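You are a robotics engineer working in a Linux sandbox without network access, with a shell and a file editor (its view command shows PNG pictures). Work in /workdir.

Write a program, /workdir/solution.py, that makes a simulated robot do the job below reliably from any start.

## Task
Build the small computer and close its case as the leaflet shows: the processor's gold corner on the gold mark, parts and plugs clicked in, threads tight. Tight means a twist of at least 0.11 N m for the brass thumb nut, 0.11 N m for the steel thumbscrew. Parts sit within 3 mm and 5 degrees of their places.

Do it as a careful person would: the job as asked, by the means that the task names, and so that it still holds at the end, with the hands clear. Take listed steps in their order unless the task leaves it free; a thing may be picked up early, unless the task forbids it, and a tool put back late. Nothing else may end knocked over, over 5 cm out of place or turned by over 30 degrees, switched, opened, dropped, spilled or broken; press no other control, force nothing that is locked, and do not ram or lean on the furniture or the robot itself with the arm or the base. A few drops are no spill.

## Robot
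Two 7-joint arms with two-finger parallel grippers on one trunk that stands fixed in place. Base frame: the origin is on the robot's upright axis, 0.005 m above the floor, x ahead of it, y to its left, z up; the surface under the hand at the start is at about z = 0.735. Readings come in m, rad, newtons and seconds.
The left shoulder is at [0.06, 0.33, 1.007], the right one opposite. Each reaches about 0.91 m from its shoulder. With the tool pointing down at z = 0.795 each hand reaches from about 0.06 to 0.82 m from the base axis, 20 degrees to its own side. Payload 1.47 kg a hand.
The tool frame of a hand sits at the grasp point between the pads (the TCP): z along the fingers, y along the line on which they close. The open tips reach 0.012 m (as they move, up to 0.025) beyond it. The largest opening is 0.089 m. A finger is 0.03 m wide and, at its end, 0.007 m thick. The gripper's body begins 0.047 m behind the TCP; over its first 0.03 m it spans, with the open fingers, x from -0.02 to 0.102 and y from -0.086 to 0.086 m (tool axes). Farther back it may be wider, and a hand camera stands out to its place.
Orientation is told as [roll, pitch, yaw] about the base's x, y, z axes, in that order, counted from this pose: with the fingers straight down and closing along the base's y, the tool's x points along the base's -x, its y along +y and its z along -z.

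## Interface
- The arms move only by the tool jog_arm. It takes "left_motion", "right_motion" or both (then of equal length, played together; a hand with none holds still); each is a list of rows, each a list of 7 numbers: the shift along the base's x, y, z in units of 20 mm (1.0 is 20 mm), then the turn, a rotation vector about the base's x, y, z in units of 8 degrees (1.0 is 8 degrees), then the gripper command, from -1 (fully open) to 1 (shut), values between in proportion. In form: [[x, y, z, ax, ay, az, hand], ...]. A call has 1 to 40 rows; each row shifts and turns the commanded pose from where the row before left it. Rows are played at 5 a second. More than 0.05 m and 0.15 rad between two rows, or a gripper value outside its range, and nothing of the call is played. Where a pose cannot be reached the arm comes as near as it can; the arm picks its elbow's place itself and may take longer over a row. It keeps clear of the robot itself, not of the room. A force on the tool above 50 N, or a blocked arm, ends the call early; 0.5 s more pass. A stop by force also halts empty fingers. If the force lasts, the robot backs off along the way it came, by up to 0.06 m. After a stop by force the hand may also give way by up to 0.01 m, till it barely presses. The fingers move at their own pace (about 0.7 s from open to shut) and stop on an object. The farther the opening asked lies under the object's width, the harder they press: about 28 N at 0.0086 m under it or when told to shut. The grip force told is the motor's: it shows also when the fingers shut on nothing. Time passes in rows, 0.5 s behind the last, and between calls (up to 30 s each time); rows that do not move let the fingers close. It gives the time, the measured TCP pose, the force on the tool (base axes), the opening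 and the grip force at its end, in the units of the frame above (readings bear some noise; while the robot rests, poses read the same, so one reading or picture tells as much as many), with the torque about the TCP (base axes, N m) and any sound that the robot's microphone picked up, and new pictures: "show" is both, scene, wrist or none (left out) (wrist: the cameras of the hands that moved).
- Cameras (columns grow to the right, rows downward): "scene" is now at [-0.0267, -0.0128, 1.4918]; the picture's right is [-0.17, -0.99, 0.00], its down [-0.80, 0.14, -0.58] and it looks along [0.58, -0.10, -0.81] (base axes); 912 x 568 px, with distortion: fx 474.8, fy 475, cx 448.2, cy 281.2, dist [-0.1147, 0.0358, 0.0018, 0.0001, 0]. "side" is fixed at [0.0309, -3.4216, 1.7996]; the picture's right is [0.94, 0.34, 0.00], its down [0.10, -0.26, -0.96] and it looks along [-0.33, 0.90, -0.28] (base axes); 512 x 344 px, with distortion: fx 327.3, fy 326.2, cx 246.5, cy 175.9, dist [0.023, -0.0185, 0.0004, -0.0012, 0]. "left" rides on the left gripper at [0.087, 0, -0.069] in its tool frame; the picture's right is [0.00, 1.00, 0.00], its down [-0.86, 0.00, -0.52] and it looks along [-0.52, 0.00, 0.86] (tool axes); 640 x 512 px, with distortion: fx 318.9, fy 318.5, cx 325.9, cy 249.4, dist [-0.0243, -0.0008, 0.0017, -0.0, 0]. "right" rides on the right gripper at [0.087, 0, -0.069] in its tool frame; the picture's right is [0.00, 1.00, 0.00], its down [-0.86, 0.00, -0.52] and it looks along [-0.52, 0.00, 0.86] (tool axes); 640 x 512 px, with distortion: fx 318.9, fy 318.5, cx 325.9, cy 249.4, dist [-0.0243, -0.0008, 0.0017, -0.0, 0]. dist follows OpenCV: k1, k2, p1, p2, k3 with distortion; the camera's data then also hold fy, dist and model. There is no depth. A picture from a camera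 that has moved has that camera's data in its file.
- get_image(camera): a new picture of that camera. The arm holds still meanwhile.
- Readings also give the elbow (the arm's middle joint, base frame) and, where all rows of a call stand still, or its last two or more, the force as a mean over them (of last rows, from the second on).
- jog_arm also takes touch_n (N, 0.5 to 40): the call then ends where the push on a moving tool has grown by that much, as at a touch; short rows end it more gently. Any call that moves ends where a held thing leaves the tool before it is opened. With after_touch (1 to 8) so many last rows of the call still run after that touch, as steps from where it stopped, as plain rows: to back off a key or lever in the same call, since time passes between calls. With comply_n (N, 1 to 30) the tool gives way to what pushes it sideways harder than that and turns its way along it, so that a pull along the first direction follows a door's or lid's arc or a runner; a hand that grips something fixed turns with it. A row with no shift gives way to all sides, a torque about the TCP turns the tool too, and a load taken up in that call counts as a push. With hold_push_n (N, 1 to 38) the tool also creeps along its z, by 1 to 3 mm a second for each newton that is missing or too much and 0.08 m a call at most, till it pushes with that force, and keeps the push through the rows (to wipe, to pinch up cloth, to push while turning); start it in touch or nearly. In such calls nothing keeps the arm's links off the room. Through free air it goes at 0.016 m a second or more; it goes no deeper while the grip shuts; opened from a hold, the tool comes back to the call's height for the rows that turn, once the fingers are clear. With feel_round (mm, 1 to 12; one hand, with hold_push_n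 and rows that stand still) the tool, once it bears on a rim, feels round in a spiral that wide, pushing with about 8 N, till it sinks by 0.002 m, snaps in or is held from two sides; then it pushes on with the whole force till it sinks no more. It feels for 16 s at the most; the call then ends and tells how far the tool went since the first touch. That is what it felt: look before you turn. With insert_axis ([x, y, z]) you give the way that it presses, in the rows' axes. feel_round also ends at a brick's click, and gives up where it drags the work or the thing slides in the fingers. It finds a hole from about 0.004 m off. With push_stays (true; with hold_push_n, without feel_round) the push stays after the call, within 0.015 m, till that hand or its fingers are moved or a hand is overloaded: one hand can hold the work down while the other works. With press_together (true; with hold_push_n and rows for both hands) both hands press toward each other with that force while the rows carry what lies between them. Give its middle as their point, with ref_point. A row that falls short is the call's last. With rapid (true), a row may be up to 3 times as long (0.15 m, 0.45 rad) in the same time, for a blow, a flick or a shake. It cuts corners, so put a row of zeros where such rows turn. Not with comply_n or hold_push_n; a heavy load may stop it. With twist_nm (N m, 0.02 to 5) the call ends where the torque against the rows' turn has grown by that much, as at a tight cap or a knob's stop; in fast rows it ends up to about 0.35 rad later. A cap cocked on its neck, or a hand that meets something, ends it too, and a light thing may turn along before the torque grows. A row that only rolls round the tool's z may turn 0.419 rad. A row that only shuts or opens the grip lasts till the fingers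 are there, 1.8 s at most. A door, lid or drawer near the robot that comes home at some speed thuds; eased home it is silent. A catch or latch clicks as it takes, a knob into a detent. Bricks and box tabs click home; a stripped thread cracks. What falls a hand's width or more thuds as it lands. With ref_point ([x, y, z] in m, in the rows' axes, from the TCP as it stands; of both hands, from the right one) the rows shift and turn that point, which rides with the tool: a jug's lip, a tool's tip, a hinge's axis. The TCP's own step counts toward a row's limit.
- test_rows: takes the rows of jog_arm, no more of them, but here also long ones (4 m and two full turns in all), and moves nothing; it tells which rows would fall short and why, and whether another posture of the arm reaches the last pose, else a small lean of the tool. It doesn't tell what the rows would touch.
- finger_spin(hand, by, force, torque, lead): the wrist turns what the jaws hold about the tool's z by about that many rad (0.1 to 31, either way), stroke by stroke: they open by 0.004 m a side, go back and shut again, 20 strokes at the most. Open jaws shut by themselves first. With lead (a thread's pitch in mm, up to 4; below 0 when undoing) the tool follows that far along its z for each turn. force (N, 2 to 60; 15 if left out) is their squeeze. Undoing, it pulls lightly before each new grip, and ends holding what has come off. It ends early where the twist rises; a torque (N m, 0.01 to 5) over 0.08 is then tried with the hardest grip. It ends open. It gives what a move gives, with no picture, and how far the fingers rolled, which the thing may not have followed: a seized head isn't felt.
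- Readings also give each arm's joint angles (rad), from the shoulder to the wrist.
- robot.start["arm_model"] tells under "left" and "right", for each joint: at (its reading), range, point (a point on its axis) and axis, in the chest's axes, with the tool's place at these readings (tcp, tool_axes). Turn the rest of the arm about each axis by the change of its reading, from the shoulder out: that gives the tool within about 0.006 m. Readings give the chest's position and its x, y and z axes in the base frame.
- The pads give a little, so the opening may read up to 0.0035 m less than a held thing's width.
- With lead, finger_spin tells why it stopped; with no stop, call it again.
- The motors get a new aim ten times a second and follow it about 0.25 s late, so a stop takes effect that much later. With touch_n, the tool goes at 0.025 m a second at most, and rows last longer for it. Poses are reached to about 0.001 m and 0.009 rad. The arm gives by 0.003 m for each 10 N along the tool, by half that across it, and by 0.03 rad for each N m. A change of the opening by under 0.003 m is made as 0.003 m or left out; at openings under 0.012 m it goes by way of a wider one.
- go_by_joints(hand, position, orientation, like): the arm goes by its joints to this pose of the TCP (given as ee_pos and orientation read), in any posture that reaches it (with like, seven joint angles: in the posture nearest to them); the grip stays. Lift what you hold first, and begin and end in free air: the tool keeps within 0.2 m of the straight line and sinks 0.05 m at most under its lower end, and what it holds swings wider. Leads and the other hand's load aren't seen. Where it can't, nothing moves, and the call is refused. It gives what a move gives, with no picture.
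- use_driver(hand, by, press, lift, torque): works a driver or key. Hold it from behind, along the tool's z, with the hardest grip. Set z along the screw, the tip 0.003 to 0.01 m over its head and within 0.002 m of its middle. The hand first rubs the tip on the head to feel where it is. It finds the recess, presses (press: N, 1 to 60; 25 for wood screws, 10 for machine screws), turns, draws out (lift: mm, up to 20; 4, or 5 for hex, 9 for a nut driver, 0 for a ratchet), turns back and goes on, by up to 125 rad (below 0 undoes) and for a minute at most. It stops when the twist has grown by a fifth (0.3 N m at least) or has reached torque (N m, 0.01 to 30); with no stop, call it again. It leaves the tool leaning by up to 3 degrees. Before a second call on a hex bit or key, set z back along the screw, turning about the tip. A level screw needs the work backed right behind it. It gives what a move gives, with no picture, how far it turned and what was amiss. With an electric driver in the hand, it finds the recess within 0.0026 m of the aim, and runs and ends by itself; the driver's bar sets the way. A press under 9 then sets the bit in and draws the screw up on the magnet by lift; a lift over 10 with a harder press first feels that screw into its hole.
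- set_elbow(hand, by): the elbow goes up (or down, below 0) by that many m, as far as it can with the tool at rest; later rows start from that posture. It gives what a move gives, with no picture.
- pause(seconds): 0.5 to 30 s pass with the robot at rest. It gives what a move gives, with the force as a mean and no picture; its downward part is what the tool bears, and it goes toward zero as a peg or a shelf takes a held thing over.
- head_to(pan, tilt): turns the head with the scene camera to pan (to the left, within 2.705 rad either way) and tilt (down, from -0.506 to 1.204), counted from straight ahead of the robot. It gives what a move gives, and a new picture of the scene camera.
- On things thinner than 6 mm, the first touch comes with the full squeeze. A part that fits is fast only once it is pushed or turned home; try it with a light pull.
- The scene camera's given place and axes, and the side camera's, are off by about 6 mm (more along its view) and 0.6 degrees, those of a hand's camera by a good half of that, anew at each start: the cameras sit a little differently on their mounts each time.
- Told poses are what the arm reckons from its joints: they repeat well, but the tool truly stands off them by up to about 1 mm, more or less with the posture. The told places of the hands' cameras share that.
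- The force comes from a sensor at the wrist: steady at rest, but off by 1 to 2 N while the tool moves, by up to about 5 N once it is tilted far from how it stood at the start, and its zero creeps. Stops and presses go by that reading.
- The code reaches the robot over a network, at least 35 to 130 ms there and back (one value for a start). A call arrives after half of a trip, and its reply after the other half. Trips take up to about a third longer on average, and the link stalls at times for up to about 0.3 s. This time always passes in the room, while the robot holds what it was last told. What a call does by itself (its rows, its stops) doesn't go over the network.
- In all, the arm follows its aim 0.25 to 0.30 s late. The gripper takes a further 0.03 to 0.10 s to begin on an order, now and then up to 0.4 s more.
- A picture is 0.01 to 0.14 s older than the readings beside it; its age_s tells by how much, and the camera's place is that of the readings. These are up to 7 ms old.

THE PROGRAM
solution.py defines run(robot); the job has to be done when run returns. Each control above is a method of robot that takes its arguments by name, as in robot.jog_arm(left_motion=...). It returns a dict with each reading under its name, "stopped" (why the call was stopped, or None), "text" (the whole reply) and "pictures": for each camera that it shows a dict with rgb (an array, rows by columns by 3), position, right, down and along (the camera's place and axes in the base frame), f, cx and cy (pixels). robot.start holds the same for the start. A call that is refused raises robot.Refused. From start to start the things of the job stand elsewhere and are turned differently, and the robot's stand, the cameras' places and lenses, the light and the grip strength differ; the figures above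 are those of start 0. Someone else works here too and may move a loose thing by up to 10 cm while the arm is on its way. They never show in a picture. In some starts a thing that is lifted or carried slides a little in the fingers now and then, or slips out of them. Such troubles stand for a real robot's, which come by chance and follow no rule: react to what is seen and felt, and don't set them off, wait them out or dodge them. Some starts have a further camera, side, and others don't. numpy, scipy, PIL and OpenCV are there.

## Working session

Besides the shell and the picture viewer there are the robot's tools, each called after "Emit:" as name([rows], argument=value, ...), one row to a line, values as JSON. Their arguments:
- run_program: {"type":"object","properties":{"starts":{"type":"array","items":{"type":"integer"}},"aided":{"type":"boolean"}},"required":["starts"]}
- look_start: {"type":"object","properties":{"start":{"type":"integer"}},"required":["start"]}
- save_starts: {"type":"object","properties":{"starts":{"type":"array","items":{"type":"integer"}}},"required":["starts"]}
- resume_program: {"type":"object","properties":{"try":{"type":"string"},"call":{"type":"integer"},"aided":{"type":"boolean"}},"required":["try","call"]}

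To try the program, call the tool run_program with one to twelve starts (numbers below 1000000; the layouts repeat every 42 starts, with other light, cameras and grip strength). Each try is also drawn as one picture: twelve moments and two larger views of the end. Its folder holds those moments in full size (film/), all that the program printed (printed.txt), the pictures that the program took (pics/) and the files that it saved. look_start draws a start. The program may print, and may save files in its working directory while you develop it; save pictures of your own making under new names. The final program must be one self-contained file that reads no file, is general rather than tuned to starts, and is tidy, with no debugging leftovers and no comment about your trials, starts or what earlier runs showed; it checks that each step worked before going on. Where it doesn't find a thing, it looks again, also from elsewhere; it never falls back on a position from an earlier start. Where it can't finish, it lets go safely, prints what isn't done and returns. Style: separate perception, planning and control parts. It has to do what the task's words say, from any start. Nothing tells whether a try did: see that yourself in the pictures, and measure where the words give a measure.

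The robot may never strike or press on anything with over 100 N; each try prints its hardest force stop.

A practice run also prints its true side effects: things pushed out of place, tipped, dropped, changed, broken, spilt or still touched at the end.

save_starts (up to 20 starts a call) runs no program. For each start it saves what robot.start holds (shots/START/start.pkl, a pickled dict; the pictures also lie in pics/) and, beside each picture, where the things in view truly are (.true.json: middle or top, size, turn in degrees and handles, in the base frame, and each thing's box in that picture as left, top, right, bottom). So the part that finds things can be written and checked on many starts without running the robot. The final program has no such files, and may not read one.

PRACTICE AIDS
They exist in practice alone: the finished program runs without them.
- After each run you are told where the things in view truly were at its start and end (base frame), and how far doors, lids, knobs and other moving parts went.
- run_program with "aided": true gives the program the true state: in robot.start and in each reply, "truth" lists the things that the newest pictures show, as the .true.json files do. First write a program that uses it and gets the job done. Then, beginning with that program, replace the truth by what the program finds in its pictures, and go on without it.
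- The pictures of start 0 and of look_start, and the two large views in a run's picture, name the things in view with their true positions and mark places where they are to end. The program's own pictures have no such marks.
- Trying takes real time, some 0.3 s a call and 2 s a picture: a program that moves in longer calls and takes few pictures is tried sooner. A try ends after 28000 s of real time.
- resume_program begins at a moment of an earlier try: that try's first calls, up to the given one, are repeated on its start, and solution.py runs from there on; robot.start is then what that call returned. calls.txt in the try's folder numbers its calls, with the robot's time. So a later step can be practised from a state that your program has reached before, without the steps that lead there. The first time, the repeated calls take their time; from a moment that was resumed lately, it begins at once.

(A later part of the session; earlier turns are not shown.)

```bash
cd /workdir && grep -n "above\|exceed\|force stop\| N" runs/035_start144/log.txt runs/035_start138/log.txt | cut -c1-330 | head; sed -n 1063,1135p runs/035_start144/log.txt | sed 's/ q \[.*//' | grep -v " go_ \|anchor" | cut -c1-250
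```

```text
runs/035_start144/log.txt:1101:      #873 t=1566.6 L jog  p [558.4  71.1 785.4] err [ 1.8 -3.1 11.9] F [ 1.3 -0.4 -0.5] w 1.5 stopped in row 2 (left hand): the force on the tool passed its limit at 50 N (the readings are from after the stop) 
runs/035_start144/log.txt:1103:      #874 t=1567.8 L jog  p [557.8  71.4 784.8] err [ 4.2 -3.  13.3] F [ 0.5 -0.1  1.2] w 1.5 stopped in row 4 (left hand): the force on the tool passed its limit at 50 N (the readings are from after the stop) 
runs/035_start144/log.txt:1109:      #877 t=1571.3 L jog  p [557.6  71.7 784.6] err [ 1.8 -1.6  2.9] F [ 0.9 -0.2  0.8] w 1.5 stopped in row 2 (left hand): the force on the tool passed its limit at 50 N (the readings are from after the stop) 
runs/035_start144/log.txt:1117:      #881 t=1576.3 L jog  p [552.1  72.7 778. ] err [-0.6 -3.  13.3] F [-9.5  3.4 13.4] w 1.5 stopped in row 3 (left hand): the force on the tool passed its limit at 104 N (the readings are from after the stop) 
runs/035_start138/log.txt:110:      #71 t=157.6 R jog  p [396.2 130.7 775.6] err [-0.1  0.1  0.4] F [0.  0.  0.1] w 37.7 stopped in row 1 (right hand): the force on the tool passed its limit at 50 N (the readings are from after the stop) 
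  swept [([613, 49], 0.15), ([592, 55], 0.13), ([603, 42], 0.11)]
search network card (0.48 s0.34 c0.76 p0.47 n442 [594.  54. 755.]) (0.31 s0.24 c0.67 p0.46 n342 [616.  47. 791.]) (0.23 s0.27 c0.33 p0.52 n446 [606.  41. 767.])
  swept [([609, 54], 0.3), ([614, 43], 0.25), ([608, 48], 0.21), ([609, 54], 0.21)]
search network card (0.67 s0.45 c0.72 p0.66 n459 [615.  42. 784.]) (0.30 s0.31 c0.45 p0.42 n715 [609.  56. 790.]) (0.28 s0.24 c0.66 p0.27 n419 [606.  49. 759.])
    settle network card 0.50 0.55 [-5.71 -0.46 -0.59 -0.03  0.08  0.18] [-6.17  0.22  0.36 -0.12 -0.48  0.44]
  pick left 8 cost 9.14 width 1.6 open 5.9 [555.1  49.2 797.2 151.1  29.6 158.5]
      #850 t=1528.9 L jog  p [639.3  41.9 978.8] err [ 0.4  0.2 -0. ] F [ 1.  -0.4  0. ] w 6.0  
      #852 t=1534.5 L jog {'touch_n': 8} p [523.1  33.  839.1] err [-0.2 -0.2  0.1] F [ 1.1 -0.9 -1.4] w 6.0  
    follow network card near 0.62 far 0.76 c 0.55 n 68 moved [-0.17  0.45  0.15 -1.66  0.04 -1.18]
      #854 t=1536.1 L jog {'touch_n': 8} p [534.6  42.5 823.8] err [-0.1  0.3 -0.3] F [ 0.8 -0.7 -1.4] w 6.0  
      #855 t=1538.7 L jog {'touch_n': 6} p [555.6  51.7 797.3] err [0.4 0.5 0.2] F [ 1.  -0.9 -1.4] w 6.0  
      #856 t=1539.7 L jog  p [555.2  51.3 797.3] err [0.  0.1 0.2] F [ 0.3 -0.6 -1.2] w 1.5  
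      #857 t=1541.7 L jog {'touch_n': 14} p [552.8  51.  826.6] err [-2.4 -0.2 -0.5] F [-4.7  0.1 -3.9] w 1.5  
  seat cost 0.70 open 14.3 [560.6  70.9 788.6 180.   41.9 171.4]
      #858 t=1542.9 L jog  p [555.2  51.6 937.4] err [0.  0.4 0.3] F [ 0.9 -1.  -1.6] w 1.5  
      #861 t=1552.0 L jog {'touch_n': 8} p [550.4  72.3 805. ] err [-0.3 -0.1  0.1] F [ 0.6 -0.4 -0.9] w 1.5  
  watch 
    follow network card near 0.58 far 0.57 c 0.18 n 258 moved [-1.45  0.28 -2.53 -0.37  5.2   0.45]
  over seat [-14.03   1.38  14.69   0.57   4.94  -0.09]
      #865 t=1558.0 L jog {'touch_n': 9} p [560.4  70.6 801.5] err [-0.2  0.1  0.4] F [ 0.7 -0.4 -1.2] w 1.5  
    follow network card near 0.57 far 0.57 c 0.29 n 242 moved [ 0.56  0.15 -0.35  0.03  0.07  0.11]
  over seat [-0.82 -0.06 16.91  0.33  0.49  0.06]
      #868 t=1560.0 L jog  p [560.8  70.5 795. ] err [-0.5  0.1 -0.3] F [ 1.1 -0.6 -0.9] w 1.5  
      #869 t=1561.8 L jog {'touch_n': 3} p [560.6  70.7 790.6] err [-0.6  0.3  8.3] F [ 0.5 -0.1 -1.3] w 1.5 stopped in row 7 (left hand): TOUCH 
  down? [-0.56  0.41  5.67  0.03 -0.09  0.13]
      #870 t=1563.2 L jog  p [560.3  71.  786.3] err [ 1.6 -1.   0.7] F [ 3.7 -1.3 -0.5] w 1.5  
    pressed 7 [ 2.6 -0.7  0.4] [-0.06 -0.08 -0.09] sank 4.3 over floor 3.3 False
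      #871 t=1564.5 L jog  p [560.   71.  785.9] err [ 1.4 -2.1  3.9] F [ 1.  -0.7  6.6] w 1.5  
    pressed 7 [-0.1 -0.1  7.5] [-0.02 -0.51 -0.02] sank 0.4 over floor 2.9 False
      #872 t=1565.6 L jog  p [558.9  71.2 785.5] err [ 1.4 -2.4  6.4] F [ 4.4 -2.9  5.7] w 1.5  
    pressed 12 [ 3.3 -2.3  6.6] [-0.16 -0.52 -0.14] sank 0.4 over floor 2.5 False
      #873 t=1566.6 L jog  p [558.4  71.1 785.4] err [ 1.8 -3.1 11.9] F [ 1.3 -0.4 -0.5] w 1.5 stopped in row 2 (left hand): the force on the tool passed its limit at 50 N (the readings are from after the stop) 
    pressed 17 [0.2 0.2 0.4] [ 0.04  0.08 -0.01] sank 0.1 over floor 2.4 False
      #874 t=1567.8 L jog  p [557.8  71.4 784.8] err [ 4.2 -3.  13.3] F [ 0.5 -0.1  1.2] w 1.5 stopped in row 4 (left hand): the force on the tool passed its limit at 50 N (the readings are from after the stop) 
    pressed 22 [-0.6  0.5  2.1] [ 0.02 -0.09  0.01] sank 0.6 over floor 1.8 False
      #875 t=1569.0 L jog  p [558.2  71.4 784.8] err [ 0.4  0.  -0. ] F [ 1.  -0.4  0.3] w 1.5  
  FELT network card [-3.65  0.52 -1.01  0.29  0.83 -0.27]
      #876 t=1570.4 L jog  p [557.9  71.6 784.7] err [ 1.4 -0.8  3.7] F [-2.   2.2 13.9] w 1.5  
    pressed 7 [-3.1  2.8 14.8] [ 0.3   1.08 -0.22] sank 0.1 over floor 5.9 False
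      #877 t=1571.3 L jog  p [557.6  71.7 784.6] err [ 1.8 -1.6  2.9] F [ 0.9 -0.2  0.8] w 1.5 stopped in row 2 (left hand): the force on the tool passed its limit at 50 N (the readings are from after the stop) 
    pressed 12 [-0.2  0.4  1.7] [ 0.   -0.05 -0.03] sank 0.1 over floor 5.8 False
      #878 t=1572.9 L jog  p [558.   71.6 784.1] err [ 4.  -2.5  9.4] F [ 3.  -1.1 15.4] w 1.5  
    pressed 17 [ 1.9 -0.5 16.3] [ 0.06 -0.06 -0.02] sank 0.5 over floor 5.3 False
      #879 t=1574.1 L jog  p [558.   71.4 783.4] err [ 4.2 -3.7 11.9] F [ 3.4 -1.3 21.1] w 1.5  
    pressed 22 [ 2.3 -0.7 22. ] [ 0.07  0.42 -0.08] sank 0.7 over floor 4.6 False
      #880 t=1575.3 L jog  p [558.4  71.4 782.5] err [ 4.4 -4.5 13.6] F [ 2.8 -2.8 23.4] w 1.5  
    pressed 27 [ 1.7 -2.2 24.3] [0.21 0.5  0.21] sank 0.9 over floor 3.7 False
      #881 t=1576.3 L jog  p [552.1  72.7 778. ] err [-0.6 -3.  13.3] F [-9.5  3.4 13.4] w 1.5 stopped in row 3 (left hand): the force on the tool passed its limit at 104 N (the readings are from after the stop) 
    pressed 32 [-10.6   4.   14.3] [-0.03 -0.45  0.07] sank 4.5 over floor -0.8 False
      #882 t=1577.7 L jog  p [557.   72.4 780.6] err [ 4.9 -0.3  2.6] F [-0.3  0.6 -0.8] w 1.5  
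    follow network card near 0.33 far 0.41 c 0.23 n 191 moved [-1.24  0.14 -0.38  0.12 -3.36 -0.27]
    swung 0.57 [ 7.5   0.84  3.17  0.14 -9.15  0.35]
    follow network card near 0.56 far 0.59 c 0.18 n 282 moved [-0.11 -0.6   0.1   1.18 -0.74  0.05]
      #885 t=1580.5 L jog {'touch_n': 5} p [557.1  72.4 789.8] err [ 5.  -0.3  3.5] F [-0.3 -0.2 -1.5] w 1.5  
      #886 t=1581.7 L jog  p [557.2  71.9 790.6] err [ 0.1 -0.5  0.8] F [-7.1  2.6 -2.3] w 1.5  
FAILED <run_path>.Failed: the network card did not click in
PART network card cpu 182
      #887 t=1582.9 L jog {'touch_n': 14} p [557.5  71.2 800.3] err [ 0.3 -1.2  0.5] F [-5.5  0.8 -3.4] w 1.5  
  seat cost 0.63 open 14.3 [563.4  70.6 786.8 178.6  31.1 170.7]
      #889 t=1588.6 L jog  p [562.8  71.3 902.6] err [ 5.7 -1.1  2.8] F [ 0.9 -0.1 -1.3] w 1.5  
      #891 t=1596.0 L jog {'touch_n': 8} p [553.4  71.7 802.8] err [-0.1 -0.4 -0.3] F [ 0.9 -0.1 -0.7] w 1.5  
  watch 
```

```bash
cd /workdir; ls; wc -l src/*.py; cat build.sh
```

```text
backups
build.sh
dev
known
old
pics
runs
shots
solution.py
solution_backup_1647.py
src
start0
   125 src/a_geometry.py
   163 src/b_solids.py
    34 src/c0_gripper.py
   116 src/c1_shapes.py
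   222 src/c2_parts.py
   216 src/d_vision.py
   184 src/e_detect.py
    91 src/ee_trace.py
   334 src/f_scene.py
    90 src/k_kinematics.py
   145 src/m_paths.py
   381 src/n_grasps.py
   174 src/r_hand.py
   674 src/s_skills.py
    28 src/t_job.py
  2977 total
#!/bin/bash
# usage: build.sh [dev-main.py] ; FINAL=1 strips #DEV lines
cd /workdir
python3 - "$@" <<'P'
import sys,glob,os
parts=[open(f).read().rstrip('\n') for f in sorted(glob.glob('src/*.py'))]
if os.environ.get('FINAL'):
    text='\n'.join(l for l in '\n\n\n'.join(parts).split('\n') if not l.endswith('#DEV'))+'\n'
    sys.path.insert(0,'dev'); import wrap; text=wrap.wrap(text)
else:
    text='\n\n\n'.join(parts+[open(f).read() for f in ['dev/devlog.py']+sys.argv[1:]])
open('solution.py','w').write(text); compile(text,'solution.py','exec')
P
```

```bash
cd /workdir; sed -n 1,420p src/s_skills.py
```

```text
ATTEMPTS = 16
LEEWAY = 1.8 * MM  # how well the height of a held part is known
TIGHT = 0.16       # N m
LEAD_PULL = 8      # N, the most that a plug may pull on its lead
LEAST_STROKES, MOST_STROKES, STROKE_ANGLES = 6, 60, np.linspace(0, STROKE, 15)
CASE_GRIP, CASE_DRAW = pinch((-112, -25, 19), -Z, X, 2)[0], 0.037
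BOARD_TOUCH = pinch((-78, 35, BOARD_TOP), -Z, Y, 0)[0]
CELL_ROLLS = [20 * DEG] * 22  # the round cell clicks in only one way up
WIDE_STATIONS = (-0.15, -0.5), (0.15, -0.17), (0.15, 0.17), (-0.15, 0.5)  # camera places, as shares of its height
CLOSE_STATIONS = (-0.1, -0.2), (-0.1, 0.2), (0.2, 0)


@dataclass
class Overview:
    """A hand's views of the bench from when a part still lay at a pose."""
    part: Part = None
    T: np.ndarray = None
    hand: Hand = None
    views: list = ()
    lifted: bool = False


class Builder:
    """The skills of the two hands. Each one checks its result and raises Failed if that is amiss."""

    def __init__(self, robot):
        readings = dict(robot.start)
        self.hands = [Hand(robot, side, readings) for side in ("left", "right")]
        self.scene = Scene(parts_in_order())
        self.planner = Planner(self.scene, self.hands)
        self.search_distances = itertools.cycle((0.38, 0.3, 0.5))
        self.overview, self.case_drawn = Overview(), False

    def holder(self):
        """The hand that holds a part, if one does."""
        return next((hand for hand in self.hands if hand.part), None)

    def look(self, hand):
        return hand.look(self.planner.partner(hand))

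    def look_at_case(self, *hands):
        """A view by each hand, with the arms' errors taken out by the look of the case."""
        for hand in hands:
            hand.correct(inverse(hand.error))
        views = [self.look(hand) for hand in hands]
        for hand, view, change in zip(hands, views, self.scene.anchor(views)):
            hand.correct(change)
            view.correct(change)
        return views

    def rise(self, hand):
        """Lifts a hand until it is clear of everything."""
        if hand.at_lead and not hand.part:
            self.withdraw(hand)
        clear = self.planner.way_up(hand)
        if gap(clear, hand.aim)[0] > 0:
            hand.glide(clear, rest=0)

    def go(self, hand, *poses):
        """Brings a hand to the first pose from above, in a posture that suits the later ones too."""
        self.rise(hand)
        if not self.planner.partner(hand).part:
            self.park(self.planner.partner(hand))
        route = self.planner.route(hand, poses)
        if not route:
            self.park(hand)
            route = self.planner.route(hand, poses)
        try:
            if not route:
                raise Blocked(f"the {hand.side} arm has no free way")
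            hand.swing(*route)
            if gap(hand.aim, poses[0])[0] > 0.003:
                hand.glide(poses[0], touch_n=8)
        except Blocked:
            self.planner.failures.append((hand, poses[:2][-1]))
            raise

    def carry(self, hand, goal, then):
        """Takes the held part to a goal, from where the tool will go on through other poses."""
        self.park(self.planner.partner(hand))
        way = self.planner.carrying(hand.part, hand.part.T, goal)
        if not way:
            return self.go(hand, goal @ hand.grip.T, *then)
        guard = {"touch_n": LEAD_PULL} if hand.part.has_lead else {}
        hand.glide(*(T @ hand.grip.T for T in way), pace=0.08, **guard)

    def is_parked(self, hand):
        return gap(hand.T, self.planner.parking(hand))[0] < 0.03

    def park(self, hand):
        if not self.is_parked(hand):
            self.rise(hand)
            hand.swing(*self.planner.route(hand, [self.planner.parking(hand)]) or ())

    def prepare_to_view(self, hand):
        self.park(self.planner.partner(hand))
        self.rise(hand)
        hand.set_opening(0)

    def view_from(self, hand, target, sights):
        """A view from the first of some sights that the hand gets to, in a list that is empty if it gets to none."""
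        self.rise(hand)
        route = self.planner.route_to_see(hand, target, sights)
        hand.swing(*route)
        return [self.look(hand)] if route else []

    def view_from_above(self, hand, target, distance):
        sights = [(bearing(180, tilt), distance + further, [bearing(side)])
                  for further in (0, 0.06) for tilt in (0, 15, 30) for side in (0, -50, 50)]
        return self.view_from(hand, target, sights)

    def view_bench(self, hand, distance=0.45):
        """Views of the hand's half of the bench."""
        self.prepare_to_view(hand)
        inner, outer = (0.1, 0.4) if hand.side == "left" else (-0.16, -0.42)
        return [view for x, y in ((-0.17, outer), (0.14, outer), (0.19, inner), (-0.17, inner))
                for view in self.view_from_above(hand, apply(self.scene.case.T, (x, y, 0)), distance)]

    def view_case(self, hand):
        """Views of the case from all sides."""
        yaw, side, views = yaw_of(self.scene.case.T) / DEG, 1 if hand.side == "left" else -1, []
        for azimuth, tilt, toward in ((180, 30, 60), (90, 30, 0), (0, 15, 0), (-90, 15, -90), (150, 30, -135)):
            sights = [(bearing(yaw + side * azimuth, tilt * share), distance, [bearing(yaw + side * toward * share)])
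                      for share in (1, 0.6) for distance in (0.27, 0.31, 0.35, 0.39)]
            views += self.view_from(hand, apply(self.scene.case.T, (0, 0.02, 0.02)), sights)
        return views

    def view_under_hood(self, hand):
        """Views into the open side of the hood, while that stands on the bench."""
        T = self.scene.hood.T
        sights = [(bearing(yaw_of(T) / DEG, tilt), distance, [-Z, T[:3, 1], -T[:3, 1]]) for tilt in (55, 40) for distance in (0.32, 0.42)]
        return [view for y in (-0.09, 0.09) if not self.scene.hood.seated for view in self.view_from(hand, apply(T, (0.05, y, 0)), sights)]

    def view_touching(self, hand):
        """A view of the case while the finger tips touch its board: it ties the camera to the fingers."""
        T = self.scene.case.T @ BOARD_TOUCH.T
        self.go(hand, backward(T, 0.012), T)
        touched = hand.touch(-Z * 0.02, 2.5, 0.006)
        view = self.look(hand)
        view.touch = apply(hand.T, Z * tip_reach(0)) if touched else None
        return view

    def survey(self):
        """Finds the case, calibrates both cameras on it and finds everything else."""
        left, scene = self.hands[0], self.scene
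        self.park(self.hands[1])
        left.set_opening(0)
        if not any(scene.find_case(self.view_from_above(left, np.array((x, y, BENCH_HEIGHT)), 0.45))
                   for x, y in ((0.52, 0.05), (0.6, -0.05), (0.42, 0), (0.55, 0.15))):
            raise Failed("the case was not found")
        views = [view for hand in self.hands for view in self.view_bench(hand) + self.view_case(hand)]
        if not scene.calibrate(views, (7, 7, 8), (0.3, 0.3, 2)):
            raise Failed("the cameras could not be calibrated")
        if not scene.find_fixtures(views):
            views += [view for hand in self.hands for view in self.view_bench(hand, 0.55)]
            if not scene.find_fixtures(views):
                raise Failed("the hood or a holder was not found")
        scene.calibrate(views + [self.view_touching(hand) for hand in self.hands[::-1]], 1.5, 0.2)
        for part in sorted(scene.parts, key=lambda part: -np.prod(part.bounds.half)):
            if part.T is None:
                scene.find(part, views)
            elif part.shape is PROCESSOR:
                scene.orient(part, views)

    def view_round(self, point, height, stations=CLOSE_STATIONS, hand=None):
        """Views from stations above and round a place on the bench, by the nearer hand unless one is named."""
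        hand = hand or self.hands[int(point[1] < 0)]
        self.prepare_to_view(hand)
        return [view for place in point[:2] + height * np.array(stations)
                for view in self.view_from_above(hand, np.r_[place, self.scene.level], height)]

    def take_overview(self, hand, part):
        """Looks at the bench before a part is first lifted, so that the part can be traced if it falls."""
        last = self.overview
        if part is self.scene.hood:
            self.overview = Overview()
        elif last.part is not part or not last.lifted and np.any(np.greater(gap(last.T, part.T), (0.006, 0.2))):
            views = self.view_round((part.centre + self.scene.case.centre) / 2, 0.45, WIDE_STATIONS, hand)
            self.overview = Overview(part, part.T, hand, views)
            self.scene.follow_case(views)

    def find_in(self, part, views, trace=None):
        """Finds a part in some views, after a closer look if they leave a doubt; tells whether it was found."""
        merit = self.scene.find(part, views, trace)
        if LEAST_MERIT < merit < SURE_MERIT:
            merit = self.scene.find(part, views + self.view_round(part.centre, 0.24 + part.size), trace)
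        return merit > LEAST_MERIT

    def track_down(self, part):
        """Looks for a part where the bench has changed since the overview; tells whether it was found."""
        hand, pairs = self.overview.hand, []
        self.prepare_to_view(hand)
        for earlier in self.overview.views:
            route = self.planner.reach(hand).route(hand.joints, earlier.joints, hand.trail)
            if route:
                hand.swing(*route)
                pairs.append((self.look(hand), earlier))
        views = [view for view, _ in pairs]
        self.scene.follow_case(views)
        trace = Trace(part, self.overview.T, pairs, self.scene.bench.placed, self.scene.scenery(part))
        views += [view for spot in trace.spots for view in self.view_round(spot, 0.28 + part.size)]
        note_trace(self, part, pairs, views)  #DEV
        return self.find_in(part, views, trace)

    def search(self, part, views=()):
        """Looks for a part that has left its place: by its trace, round that place, then all over the bench."""
        part.home, part.origin = part.home or part.origin, None
        scene, views = self.scene, list(views)
        if self.overview.part is part and self.overview.lifted and self.track_down(part):
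            return
        if part.T is not None:
            views += self.view_round(part.centre, 0.33 + part.size)
            standing = flat_pose(*part.T[:2, 3], scene.level, yaw_of(part.T))
            if part is scene.hood and not part.home and scene.find_near(part, [standing], 90, views):
                part.astray = False
                return
            if scene.find(part, views) > SURE_MERIT:
                return
        distance = next(self.search_distances)
        views += [view for hand in self.hands for view in self.view_bench(hand, distance) + self.view_under_hood(hand)]
        part.astray = not self.find_in(part, views)
        if part.astray:
            part.misses.clear()
            raise Failed(f"the {part.name} was not found")

    def confirm_neighbours(self, part):
        """Looks whether the loose parts beside a part lie where they were seen; those that do not are forgotten."""
        near = [other for other in self.scene.loose_parts() if other is not part and other.placed.distance(part.centre) < part.size + 0.03]
        views = near and self.view_round(part.centre, 0.28 + part.size)
        for other in near:
            if self.scene.follow_resting(other, views) < 0.35 or other.placed.clearance(part.placed) < -0.004:
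                other.T = None
        return all(other.T is not None for other in near)

    def back_off(self, hand, part, reason):
        """Gives up a grasp, and notes that it failed."""
        self.planner.failures.append((hand, hand.aim))
        part.misses.append(part.T)
        part.astray = True
        hand.jog([backward(hand.aim, APPROACH)], touch_n=7)
        raise Failed(reason)

    def grasp(self, stance, part):
        """Goes in along the fingers, shuts them and checks that they hold the part. If not, it may lie a little deeper."""
        hand, excess = stance.hand, 0.002
        if part.shape is PROCESSOR or self.planner.partner(hand).part:  # The processor's board stands out round its lid, and a part in the other hand cannot give way.
            excess = 0.0036
        if hand.jog([stance.tool(part.T, 0.035)], rest=0, touch_n=8)["short"]:
            self.back_off(hand, part, "the hand did not get to it")
        hand.at_lead = part.has_lead
        for deeper in (0, 0.002):
            T = stance.tool(part.T, -deeper)
            if hand.touch((T - hand.aim)[:3, 3], 6, 0.02) and gap(hand.T, T)[0] > 0.003 + deeper:
                self.back_off(hand, part, "the fingers met something")
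            hand.set_opening(0)
            if max(-0.004, MM - stance.grip.width) < hand.width - stance.grip.width < excess:
                break
            if hand.width < MM:
                hand.jog([backward(hand.aim, 0.003)])
            hand.set_opening(stance.opening)
        else:
            self.back_off(hand, part, "the fingers missed it")
        centred = twist_between(T, hand.T) * (1, 0, 1, 0, 1, 0)
        hand.part, hand.grip, hand.fumbles = part, Grip(twisted(stance.grip.T, centred), stance.grip.width), 0
        part.origin, part.home = part.home, None

    def lift(self, hand, height):
        """Lifts the held part with a light pull. If it does not come, it is on its thread already or else it is let go."""
        part, low = hand.part, hand.aim
        part.engaged = False
        if hand.jog([shift(z=height) @ low], touch_n=14)["stopped"] or (hand.aim - hand.T)[2, 3] > 0.007:
            hand.jog([low], pace=0.03)
            part.engaged = self.scene.is_on_thread(part)
            if not part.engaged:
                hand.let_go(min(hand.width + 0.008, WIDEST))
                self.back_off(hand, part, f"the {part.name} is caught")

    def pick(self, part, plan):
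        """Picks a part up after a close look, in the stance that `plan` gives; tells that stance."""
        views = []
        for least_support, leeway in ((0.44, 0.004), (0.4, 0.004), (0, 0.006), (0, 0.012)):
            if part.T is None or part.astray:
                self.search(part, views)
            stance, planned = plan(), part.T
            if stance is None:
                part.astray = True
                part.misses.append(part.T)
                if not part.home and self.planner.is_free(part) and self.confirm_neighbours(part):
                    self.drag(part)
                self.planner.graze = min(self.planner.graze + 0.5 * MM, 2 * MM)
                raise Failed(f"the fingers have no room to take the {part.name}")
            hand, T = stance.hand, stance.tool(part.T)
            log("  pick", hand.side, [*part.grips, *part.spare_grips, stance.grip].index(stance.grip), "cost %.2f width %.1f open %.1f" % (stance.cost, stance.grip.width * 1e3, stance.opening * 1e3), pp(T))  #DEV
            self.take_overview(hand, part)
            self.rise(hand)
            hand.set_opening(stance.opening)
            self.go(hand, backward(T, APPROACH), T, *stance.later)
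            views = [self.look(hand)]
            part.astray = self.scene.follow_resting(part, views) <= least_support * (not part.home)
            if not part.astray:
                self.scene.orient(part, views)
            if not part.astray and np.all(np.less(gap(planned, part.T), (leeway, 0.15))):
                self.grasp(stance, part)
                self.overview.lifted, self.planner.graze = True, 0.0
                self.lift(hand, 0.01 if stance.later else 0.03)
                return stance
        raise Failed(f"it could not be told where the {part.name} lies")

    def lay_down(self, hand):
        """Lowers the held part until it touches, and lets it go."""
        hand.touch(-Z * 0.25, 2.5, 0.008)
        hand.let_go(min(hand.grip.width + 0.014, WIDEST))
        hand.jog([backward(hand.aim, APPROACH)], touch_n=7)

    def set_aside(self, hand):
        """Lays the held part down in a free place on the bench, a plug in its berth, or else where it is."""
        part, planner, case = hand.part, self.planner, self.scene.case.T
        if planner.is_free(part):
            self.rise(hand)
            T = planner.free_place(hand)
            if T is not None:
                self.go(hand, shift(z=0.015) @ T @ hand.grip.T, T @ hand.grip.T)
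        elif part.has_lead:
            is_away = gap(part.T, case @ part.berth)[0] > 0.03
            way = planner.carrying(part, part.T, case @ part.meeting) if is_away else []
            way += [shift(z=0.008) @ case @ part.berth] * planner.can_lay(hand, case @ part.berth)
            hand.jog([T @ hand.grip.T for T in way], touch_n=LEAD_PULL)
        log("  set aside", pp(hand.T))  #DEV
        self.lay_down(hand)
        part.astray, part.origin = True, part.origin if part.engaged else None

    def drag(self, part):
        """Drags a loose part toward the open, with the finger tips pressed lightly on its top."""
        stance = self.planner.dragging(part)
        if stance:
            hand, T = stance.hand, stance.tool(part.T)
            step = (stance.later[0] - T)[:3, 3]
            log("  nudge", hand.side, pp(T), step * 1e3)  #DEV
            self.rise(hand)
            hand.set_opening(0)
            self.go(hand, backward(T, 0.02), T, *stance.later)
            zero = hand.force
            if hand.touch(T[:3, 2] * 0.026, 2.5, 0.01):
                hand.bear_down(4, zero)
                hand.touch(step, 12, 0.02)
                part.T = shift(*step) @ part.T
            hand.jog([backward(hand.aim, APPROACH)], touch_n=7)

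    def draw_case(self):
        """Slides the case a little toward the robot, by its front wall."""
        hand, case = self.hands[1], self.scene.case
        T, self.case_drawn, self.overview = case.T @ CASE_GRIP.T, True, Overview()
        log("  draw case")  #DEV
        self.rise(hand)
        hand.set_opening(0.014)
        self.go(hand, backward(T, 0.035), T)
        self.look_at_case(hand)
        if not hand.touch((T - hand.aim)[:3, 3], 6, 0.02):
            hand.set_opening(0)
            hand.jog([case.T @ shift(x=-CASE_DRAW) @ CASE_GRIP.T], pace=0.02)
            hand.ease()
            self.scene.move(case, case.T @ shift(x=(hand.T - T)[:3, 3] @ case.T[:3, 0]))
            hand.set_opening(0.014)
        hand.glide(backward(hand.aim, APPROACH))
        self.scene.follow(case, self.view_case(hand), (2, 2, 0), (0, 0, 0.7))

    def locate(self, part):
        """Makes sure of where a part lies, and draws the case off it if it is caught behind that."""
        hood = self.scene.hood
        if part.T is None or part.astray:
            self.search(part)
        if self.scene.is_behind_case(part) and not (self.case_drawn or hood.seated):
            if self.planner.picking_cost(part, hood.T) > DESPERATE_COST:
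                self.draw_case()

    def move_hood_from(self, part):
        """Moves the hood if it stands over a part or too close to it."""
        planner, hood = self.planner, self.scene.hood
        if not hood.seated and HOOD_BULK.at(hood.T).distance(part.centre) < 0.12:
            cost = planner.picking_cost(part, hood.T)
            if cost > CRAMPED_COST - 1 and cost > planner.picking_cost(part, shift(y=-1) @ hood.T) + 1:
                stance = self.pick(hood, lambda: planner.hood_removal(part))
                stance.hand.glide(*stance.later, pace=0.08)
                self.lay_down(stance.hand)

    def move_from_case(self, screw):
        """Sets a screw aside if it would be hard to get at beside the closed case."""
        planner, hood = self.planner, self.scene.hood
        now, later = (planner.picking_cost(screw, T) for T in (hood.T, self.scene.case.T @ hood.seat))
        if later > SET_ASIDE_COST + 1 and now <= later + 1 or later > max(CRAMPED_COST, now + 1):
            any_grip = dict.fromkeys(planner.costs_to_seat(screw), 0)
            self.set_aside(self.pick(screw, lambda: planner.picking(screw, any_grip)).hand)

    def make_room(self, part):
        """Clears the way to a part. Before the hood goes on, that is tried for the screws."""
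        if part is not self.scene.hood:
            self.locate(self.scene.hood)
            self.locate(part)
            self.move_hood_from(part)
        elif part.attempts < 0.7 * ATTEMPTS:
            for screw in self.scene.parts[-2:]:
                self.locate(screw)
                self.move_from_case(screw)

    def see_held(self, hand, views):
        """Finds how the part sits in the fingers, if the views show that."""
        if self.scene.stands_out(hand.part):
            self.scene.follow_held(hand.part, views, hand.T @ shift(z=0.015))
        self.scene.orient(hand.part, views)
        hand.grip = Grip(inverse(hand.part.T) @ hand.T, hand.grip.width)

    def hand_over(self, giver, costs):
        """Passes the held part to the other hand, or sets it aside if that cannot take it."""
        part, taker = giver.part, self.planner.partner(giver)
        self.see_held(giver, [self.look(giver)])
        takings = sorted(self.planner.takings(part, giver, giver.grip, costs), key=lambda taking: taking.cost)[:6]
        meetings = [(*self.planner.meeting(giver, taking), taking) for taking in takings]
        meeting, cost, taking = min(meetings, key=lambda option: option[1] + option[2].cost, default=(None, np.inf, None))
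        if not np.isfinite(cost):
            self.set_aside(giver)
```

```bash
cd /workdir; sed -n 420,680p src/s_skills.py; cat src/t_job.py
```

```text
            self.set_aside(giver)
            return self.planner.failures.append((giver, giver.aim))
        log("  hand over", (*part.grips, *part.spare_grips).index(taking.grip), "cost %.2f + %.2f" % (taking.cost, cost), pp(meeting @ giver.grip.T), pp(taking.tool(meeting)))  #DEV
        self.carry(giver, meeting, [meeting @ giver.grip.backed(APPROACH)])
        self.rise(taker)
        taker.set_opening(taking.opening)
        later = self.planner.carrying(part, part.T, self.scene.case.T @ part.seat)
        self.go(taker, taking.tool(part.T, 0.035) @ shift(z=-0.075), *map(taking.tool, [part.T, *later]))
        taker.glide(taking.tool(part.T, 0.035))
        view = self.look(taker)
        self.see_held(giver, [self.look(giver), view])
        if part.shape is not CELL:
            sight = facing(unit(part.centre - view.eye), Z, part.centre)
            self.scene.follow(part, [view], (1.2, 1.2, 0.5), 0.7, sight, (3, 3, 2, 1, 1, 1))
        if gap(meeting, part.T)[1] > 20 * DEG:
            raise Failed(f"the {part.name} is held otherwise than it seemed")
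        if part.shape is PROCESSOR:  # with nothing firm behind it, the finger tips would ride over its low edge
            taking.grip = Grip(taking.grip.backed(-0.002), taking.grip.width)
        self.grasp(taking, part)
        giver.let_go(min(giver.grip.width + GIVING_SLACK, WIDEST))
        giver.jog([backward(giver.aim, 2 * APPROACH)])
        giver.at_lead = False
        if part.shape is PROCESSOR:
            self.see_held(taker, [self.look(taker)])

    def watch(self, hand):
        """Turns the other hand's camera on a held part; tells that hand."""
        watcher = self.planner.partner(hand)
        self.rise(watcher)
        watcher.set_opening(0)
        watcher.swing(*self.planner.route_to_watch(hand))
        log("  watch", "NOWATCH" * int(self.is_parked(watcher)))  #DEV
        return watcher

    def line_up(self, hand, place):
        """Brings the held part close over its place in the case, as both cameras see it."""
        part, watcher = hand.part, self.watch(hand)
        for _ in range(3):
            self.see_held(hand, self.look_at_case(hand, watcher))
            error = twist_between(self.scene.case.T @ place, part.T)
            log("  over seat", tw(self.scene.case.T @ place, part.T))  #DEV
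            if gap(self.scene.case.T @ place, part.T)[1] > 15 * DEG:
                raise Failed(f"the {part.name} is held otherwise than it seemed")
            if np.hypot(*error[:2]) < 0.003 and np.linalg.norm(error[3:5]) < 3 * DEG:
                break
            hand.glide(shift(z=part.depth + HOVER) @ self.scene.case.T @ place @ hand.grip.T, touch_n=9)
        hand.glide(shift(z=part.depth + 0.002) @ self.scene.case.T @ place @ hand.grip.T, pace=0.02, rest=2)

    def lower(self, hand, seat, zero):
        """Lowers the held part until it rests in its seat. Where it sticks it is wiggled ever wider; past the rim it is also pushed."""
        part, home = hand.part, seat @ hand.grip.T
        rim, floor = home[2, 3] + part.depth - LEEWAY, home[2, 3] + part.rest + part.drop + LEEWAY
        lowest, free = np.inf, True
        for radius in np.array((0, 0.6, 1.2, 1.8, 2.6)) * MM:
            if radius:
                hand.wiggle(shift(z=(hand.T - home)[2, 3]) @ home, radius)
                free, lowest = hand.T[2, 3] < lowest - 0.8 * MM, min(lowest, hand.T[2, 3])
                log("  wiggled %.1f" % (radius * 1e3), tw(seat, part.T), hand._reading("moment"))  #DEV
                hand.ease()
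            if free and lowest > floor:
                hand.touch(Z * ((home - hand.T)[2, 3] - 0.003), 3, 0.006 + part.depth / 20)
                lowest = min(lowest, hand.T[2, 3])
                log("  down?", tw(seat, part.T))  #DEV
            if part.clicks and lowest < rim + MM * bool(radius):
                lowest = min(lowest, self.press(hand, zero, home[2, 3] - 0.002, 22))
            past_rim = lowest < rim and not part.has_lead and part.shape is not SCREW
            if hand.clicked or lowest < floor and (radius > MM or past_rim):
                return
        hand.glide(shift(z=part.depth + HOVER) @ home, pace=0.03)
        raise Failed(f"the {part.name} did not go into its seat")

    def press(self, hand, zero, floor, most):
        """Presses down, harder step by step, until there is a click or the tool has sunk to a height. Tells how low it got."""
        force = 7
        while force <= most and not hand.clicked and hand.T[2, 3] > floor:
            before = hand.T[2, 3]
            hand.bear_down(force, zero)
            log("    pressed", force, hand.force - zero, hand._reading("moment"), "sank %.1f" % ((before - hand.T[2, 3]) * 1e3), "over floor %.1f" % ((hand.T[2, 3] - floor) * 1e3), hand.clicked)  #DEV
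            force += 5 * (hand.T[2, 3] > before - 1.2 * MM)
        lowest = hand.T[2, 3]
        hand.ease()
        return lowest

    def roll(self, hand, seat, angle):
        """Turns the cell by an angle in its holder."""
        middle = seat @ shift(*hand.part.middle)
        upright = min((seat @ grip.T for grip in hand.part.grips[2:]), key=lambda T: gap(T, hand.T)[1])
        back, forth = (middle @ turn(X * side * angle / 2) @ inverse(middle) @ upright for side in (-1, 1))
        hand.set_opening(0.012)
        hand.glide(back, rest=0)
        if not hand.clicked:
            hand.set_opening(0)
            hand.glide(shift(z=0.004) @ back, shift(z=0.004) @ forth)

    def click_in(self, hand, seat, zero):
        """Presses the held part home and tells whether it clicked. If not, it must rest squarely and be fit for a press on its top."""
        part = hand.part
        for angle in itertools.takewhile(lambda _: not hand.clicked, [0] + CELL_ROLLS * (part.shape is CELL)):
            if angle:
                self.roll(hand, seat, angle)
            self.press(hand, zero, hand.T[2, 3] - 0.006, part.most)
        if not hand.clicked:
            part.T = resting = shift(z=part.rest) @ seat
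            self.see_held(hand, [self.look(each) for each in self.hands])
            if not part.presses or np.any(np.greater(gap(resting, part.T), (0.0025, 3.5 * DEG))):
                hand.touch(Z * part.depth, 5, 0.01)
                hand.ease()
                if not hand.clicked:
                    raise Failed(f"the {part.name} did not click in")
        return hand.clicked

    def withdraw(self, hand):
        """Lifts the opened fingers off a part. A plug's lead may hang on them, so they first slide out from under it."""
        if not hand.at_lead:
            return hand.glide(shift(z=0.04) @ hand.aim, pace=0.05)
        low, hand.at_lead = hand.aim, False
        for x, y in ((-20, 0), (-35, 0), (-35, -6), (10, 0), (-45, 0)):
            hand.jog([shift(*self.scene.case.T[:3, :3] @ (x, y, 3) * MM) @ low], touch_n=7)
            if not hand.touch(Z * 0.09, 4, 0.025):
                return
            hand.jog([shift(z=low[2, 3] - hand.aim[2, 3]) @ hand.aim], touch_n=7)
        raise Stuck("the lead is caught on the fingers")

    def press_home(self, part):
        """Clicks in a part that rests in its seat, with the finger tips on its top; tells whether it clicked."""
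        stance = self.planner.pressing(part)
        if stance is None:
            return False
        hand, T = stance.hand, stance.tool(self.scene.case.T @ part.seat)
        self.rise(hand)
        hand.set_opening(stance.grip.width)
        self.go(hand, shift(z=0.012) @ T, T)
        zero, hand.clicked = hand.force, False
        hand.touch(-Z * 0.015, 3, 0.01)
        log("  top at", tw(T, hand.T))  #DEV
        if (hand.T - T)[2, 3] < part.rest + 2 * LEEWAY:
            self.press(hand, zero, hand.T[2, 3] - 0.007, part.most)
        hand.glide(shift(z=0.03) @ hand.aim, pace=0.05)
        return hand.clicked

    def start_thread(self, hand):
        """Turns the held part onto its thread, and tries with a light pull whether that holds it."""
        hand.jog([hand.loaded(hand.part.T @ turn(-Z * angle) @ hand.grip.T, 3 * Z) for angle in STROKE_ANGLES])
        hand.ease()
        low = hand.aim
        if not hand.touch(Z * 0.008, 4, 0.01):
            raise Failed(f"the {hand.part.name} did not take its thread")
        hand.jog([low], pace=0.03)

    def screw_down(self, hand, seat):
        """Starts the thread, then turns stroke by stroke with a new grip on its axis. Tells whether it ran down and ended tight."""
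        part = hand.part
        self.park(self.planner.partner(hand))
        self.start_thread(hand)
        log("  started", tw(seat, part.T))  #DEV
        axes = [facing(seat[:3, 2], side * hand.T[:3, 0], seat[:3, 3]) for side in (1, -1)]
        axis, grip = min(itertools.product(axes, part.grips), key=lambda pair: gap(pair[0] @ pair[1].T, hand.T)[1] + 0.01 * pair[1].cost)
        arc, stops = [axis @ turn(Z * angle) @ grip.T for angle in STROKE_ANGLES], []
        log("  centre by", tw(hand.T, arc[0]))  #DEV
        while len(stops) < MOST_STROKES and (stops[-2:] != [True, True] or gap(hand.T, arc[-1])[1] > STROKE / 2):
            hand.set_opening(grip.width + 0.008)
            hand.glide(*(T for T in arc if gap(T, arc[-1])[1] < gap(hand.T, arc[-1])[1]), rest=0)
            hand.set_opening(0)
            m0 = hand._reading("moment")  #DEV
            stops.append(bool(hand.jog(arc[-2::-1], rest=0, twist_nm=TIGHT)["stopped"]))
            log("  stroke", len(stops), stops[-1], "turned %.2f" % gap(hand.T, arc[-1])[1], "F", hand.force, "M", m0, hand._reading("moment") - m0)  #DEV
        hand.let_go(grip.width + 0.008)
        return LEAST_STROKES * (not part.engaged) < len(stops) < MOST_STROKES

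    def check_seat(self, part, place):
        """Whether a part that was let go is seen to lie in its place."""
        views = self.look_at_case(*(hand for hand in self.hands if not self.is_parked(hand)))
        part.T = self.scene.case.T @ place
        support = self.scene.follow(part, views, 1, 1)
        if not part.rest:
            self.scene.orient(part, views)
        log("  RESULT", part.name, tw(self.scene.case.T @ place, part.T))  #DEV
        return support > 0.4 and self.scene.is_in_place(part)

    def put_in(self, stance):
        """Sets the held part into its seat, fastens it there and checks that."""
        hand, part, case = stance.hand, stance.hand.part, self.scene.case
        place = part.seat @ stance.twin
        log("  seat", "cost %.2f open %.1f" % (stance.cost, stance.opening * 1e3), pp(case.T @ place @ hand.grip.T))  #DEV
        if part.shape is POWER_PLUG:
            self.carry(hand, case.T @ part.meeting, [])
            self.see_held(hand, self.look_at_case(hand, self.watch(hand)))
        if not part.engaged:
            self.carry(hand, case.T @ shift(-part.standoff, 0, part.depth + HOVER) @ place, [stance.tool(case.T @ part.seat), *stance.later])
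            self.line_up(hand, place)
        seat, zero = case.T @ place, hand.force
        hand.clicked, part.origin = False, ("case", shift(z=part.rest / 2) @ place)
        if not part.engaged:
            self.lower(hand, seat, zero)
        log("  FELT", part.name, tw(seat, part.T))  #DEV
        part.seated = self.screw_down(hand, seat) if part.threaded else part.clicks and self.click_in(hand, seat, zero)
        hand.let_go(min(stance.opening, hand.grip.width + 0.012))
        self.withdraw(hand)
        in_place = self.check_seat(part, place)
        if not part.rest:
            part.seated = in_place
        elif part.clicks and not hand.clicked:
            part.seated = False
            part.seated = self.press_home(part)
        if not part.seated:
            part.astray = True
            self.scene.orient(part, [], doubted=self.scene.is_in_place(part, 0.005))
            raise Failed(f"the {part.name} is not fast in its seat")
        self.park(self.planner.partner(hand))

    def take_stock(self, part):
        """Makes sure of what the hands hold after a failure, and of where a part is."""
        for hand in self.hands:
            if hand.part:
                hand.fumbles += 1
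                hand.set_opening(0)
                self.lift(hand, 0.01)
            most_fumbles = 2 if self.planner.is_free(part) else ATTEMPTS
            if hand.part and (hand.part is not part or part.engaged or hand.fumbles > most_fumbles):
                self.set_aside(hand)
        if self.holder():
            part.astray = False
        elif not part.seated and (part.T is None or part.astray):
            self.search(part)
            part.seated = not part.rest and self.scene.is_in_place(part)

    def bring_in(self, part):
        """Takes a part to its seat, from where it lies or from the hand that has it."""
        if not self.holder():
            self.make_room(part)
        costs = self.planner.costs_to_seat(part)
        for _ in range(5):
            hand = self.holder() or self.pick(part, lambda: self.planner.picking(part, costs)).hand
            stance = self.planner.seating(part, hand, hand.grip)
            if stance:
                return self.put_in(stance)
            self.hand_over(hand, costs)
        raise Failed(f"no grip was found that can seat the {part.name}")

    def install(self, part):
        part.attempts += 1
        self.take_stock(part)
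        if not part.seated:
            self.bring_in(part)
        part.home, part.astray = ("case", self.scene.nearest_place(part)), False
        self.scene.move(self.scene.case, self.scene.case.T)
        self.planner.failures.clear()

    def stand_clear(self):
        """Lays down whatever is still held and takes both hands away."""
        for hand in self.hands:
            if hand.part:
                self.set_aside(hand)
        for hand in self.hands:
            self.park(hand)
SETBACKS = Failed, ValueError, IndexError, cv2.error  # the last three come of views that show nothing of use


def persist(skill, *arguments):
    """Tries a skill until it works; if it never does, the last failure stands."""
    for attempts_left in reversed(range(ATTEMPTS)):
        try:
            return skill(*arguments)
        except SETBACKS:
            log("FAILED", traceback.format_exc(0 if isinstance(sys.exc_info()[1], Failed) else 9).strip())  #DEV
            if not attempts_left:
                raise


def run(robot):
    builder = Builder(robot)
    try:
        try:
            persist(builder.survey)
            for part in builder.scene.parts:
                persist(builder.install, part)
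        except SETBACKS as failure:
            print(f"Gave up, as {failure}.")
        persist(builder.stand_clear)
    except (*SETBACKS, Stuck) as failure:
        print(f"The hands stay where they are, as {failure}.")
    missing = [part.name for part in builder.scene.parts if not part.seated]
    print(f"Not done: {', '.join(missing)}." if missing else "The computer is built and its case is closed.")
```

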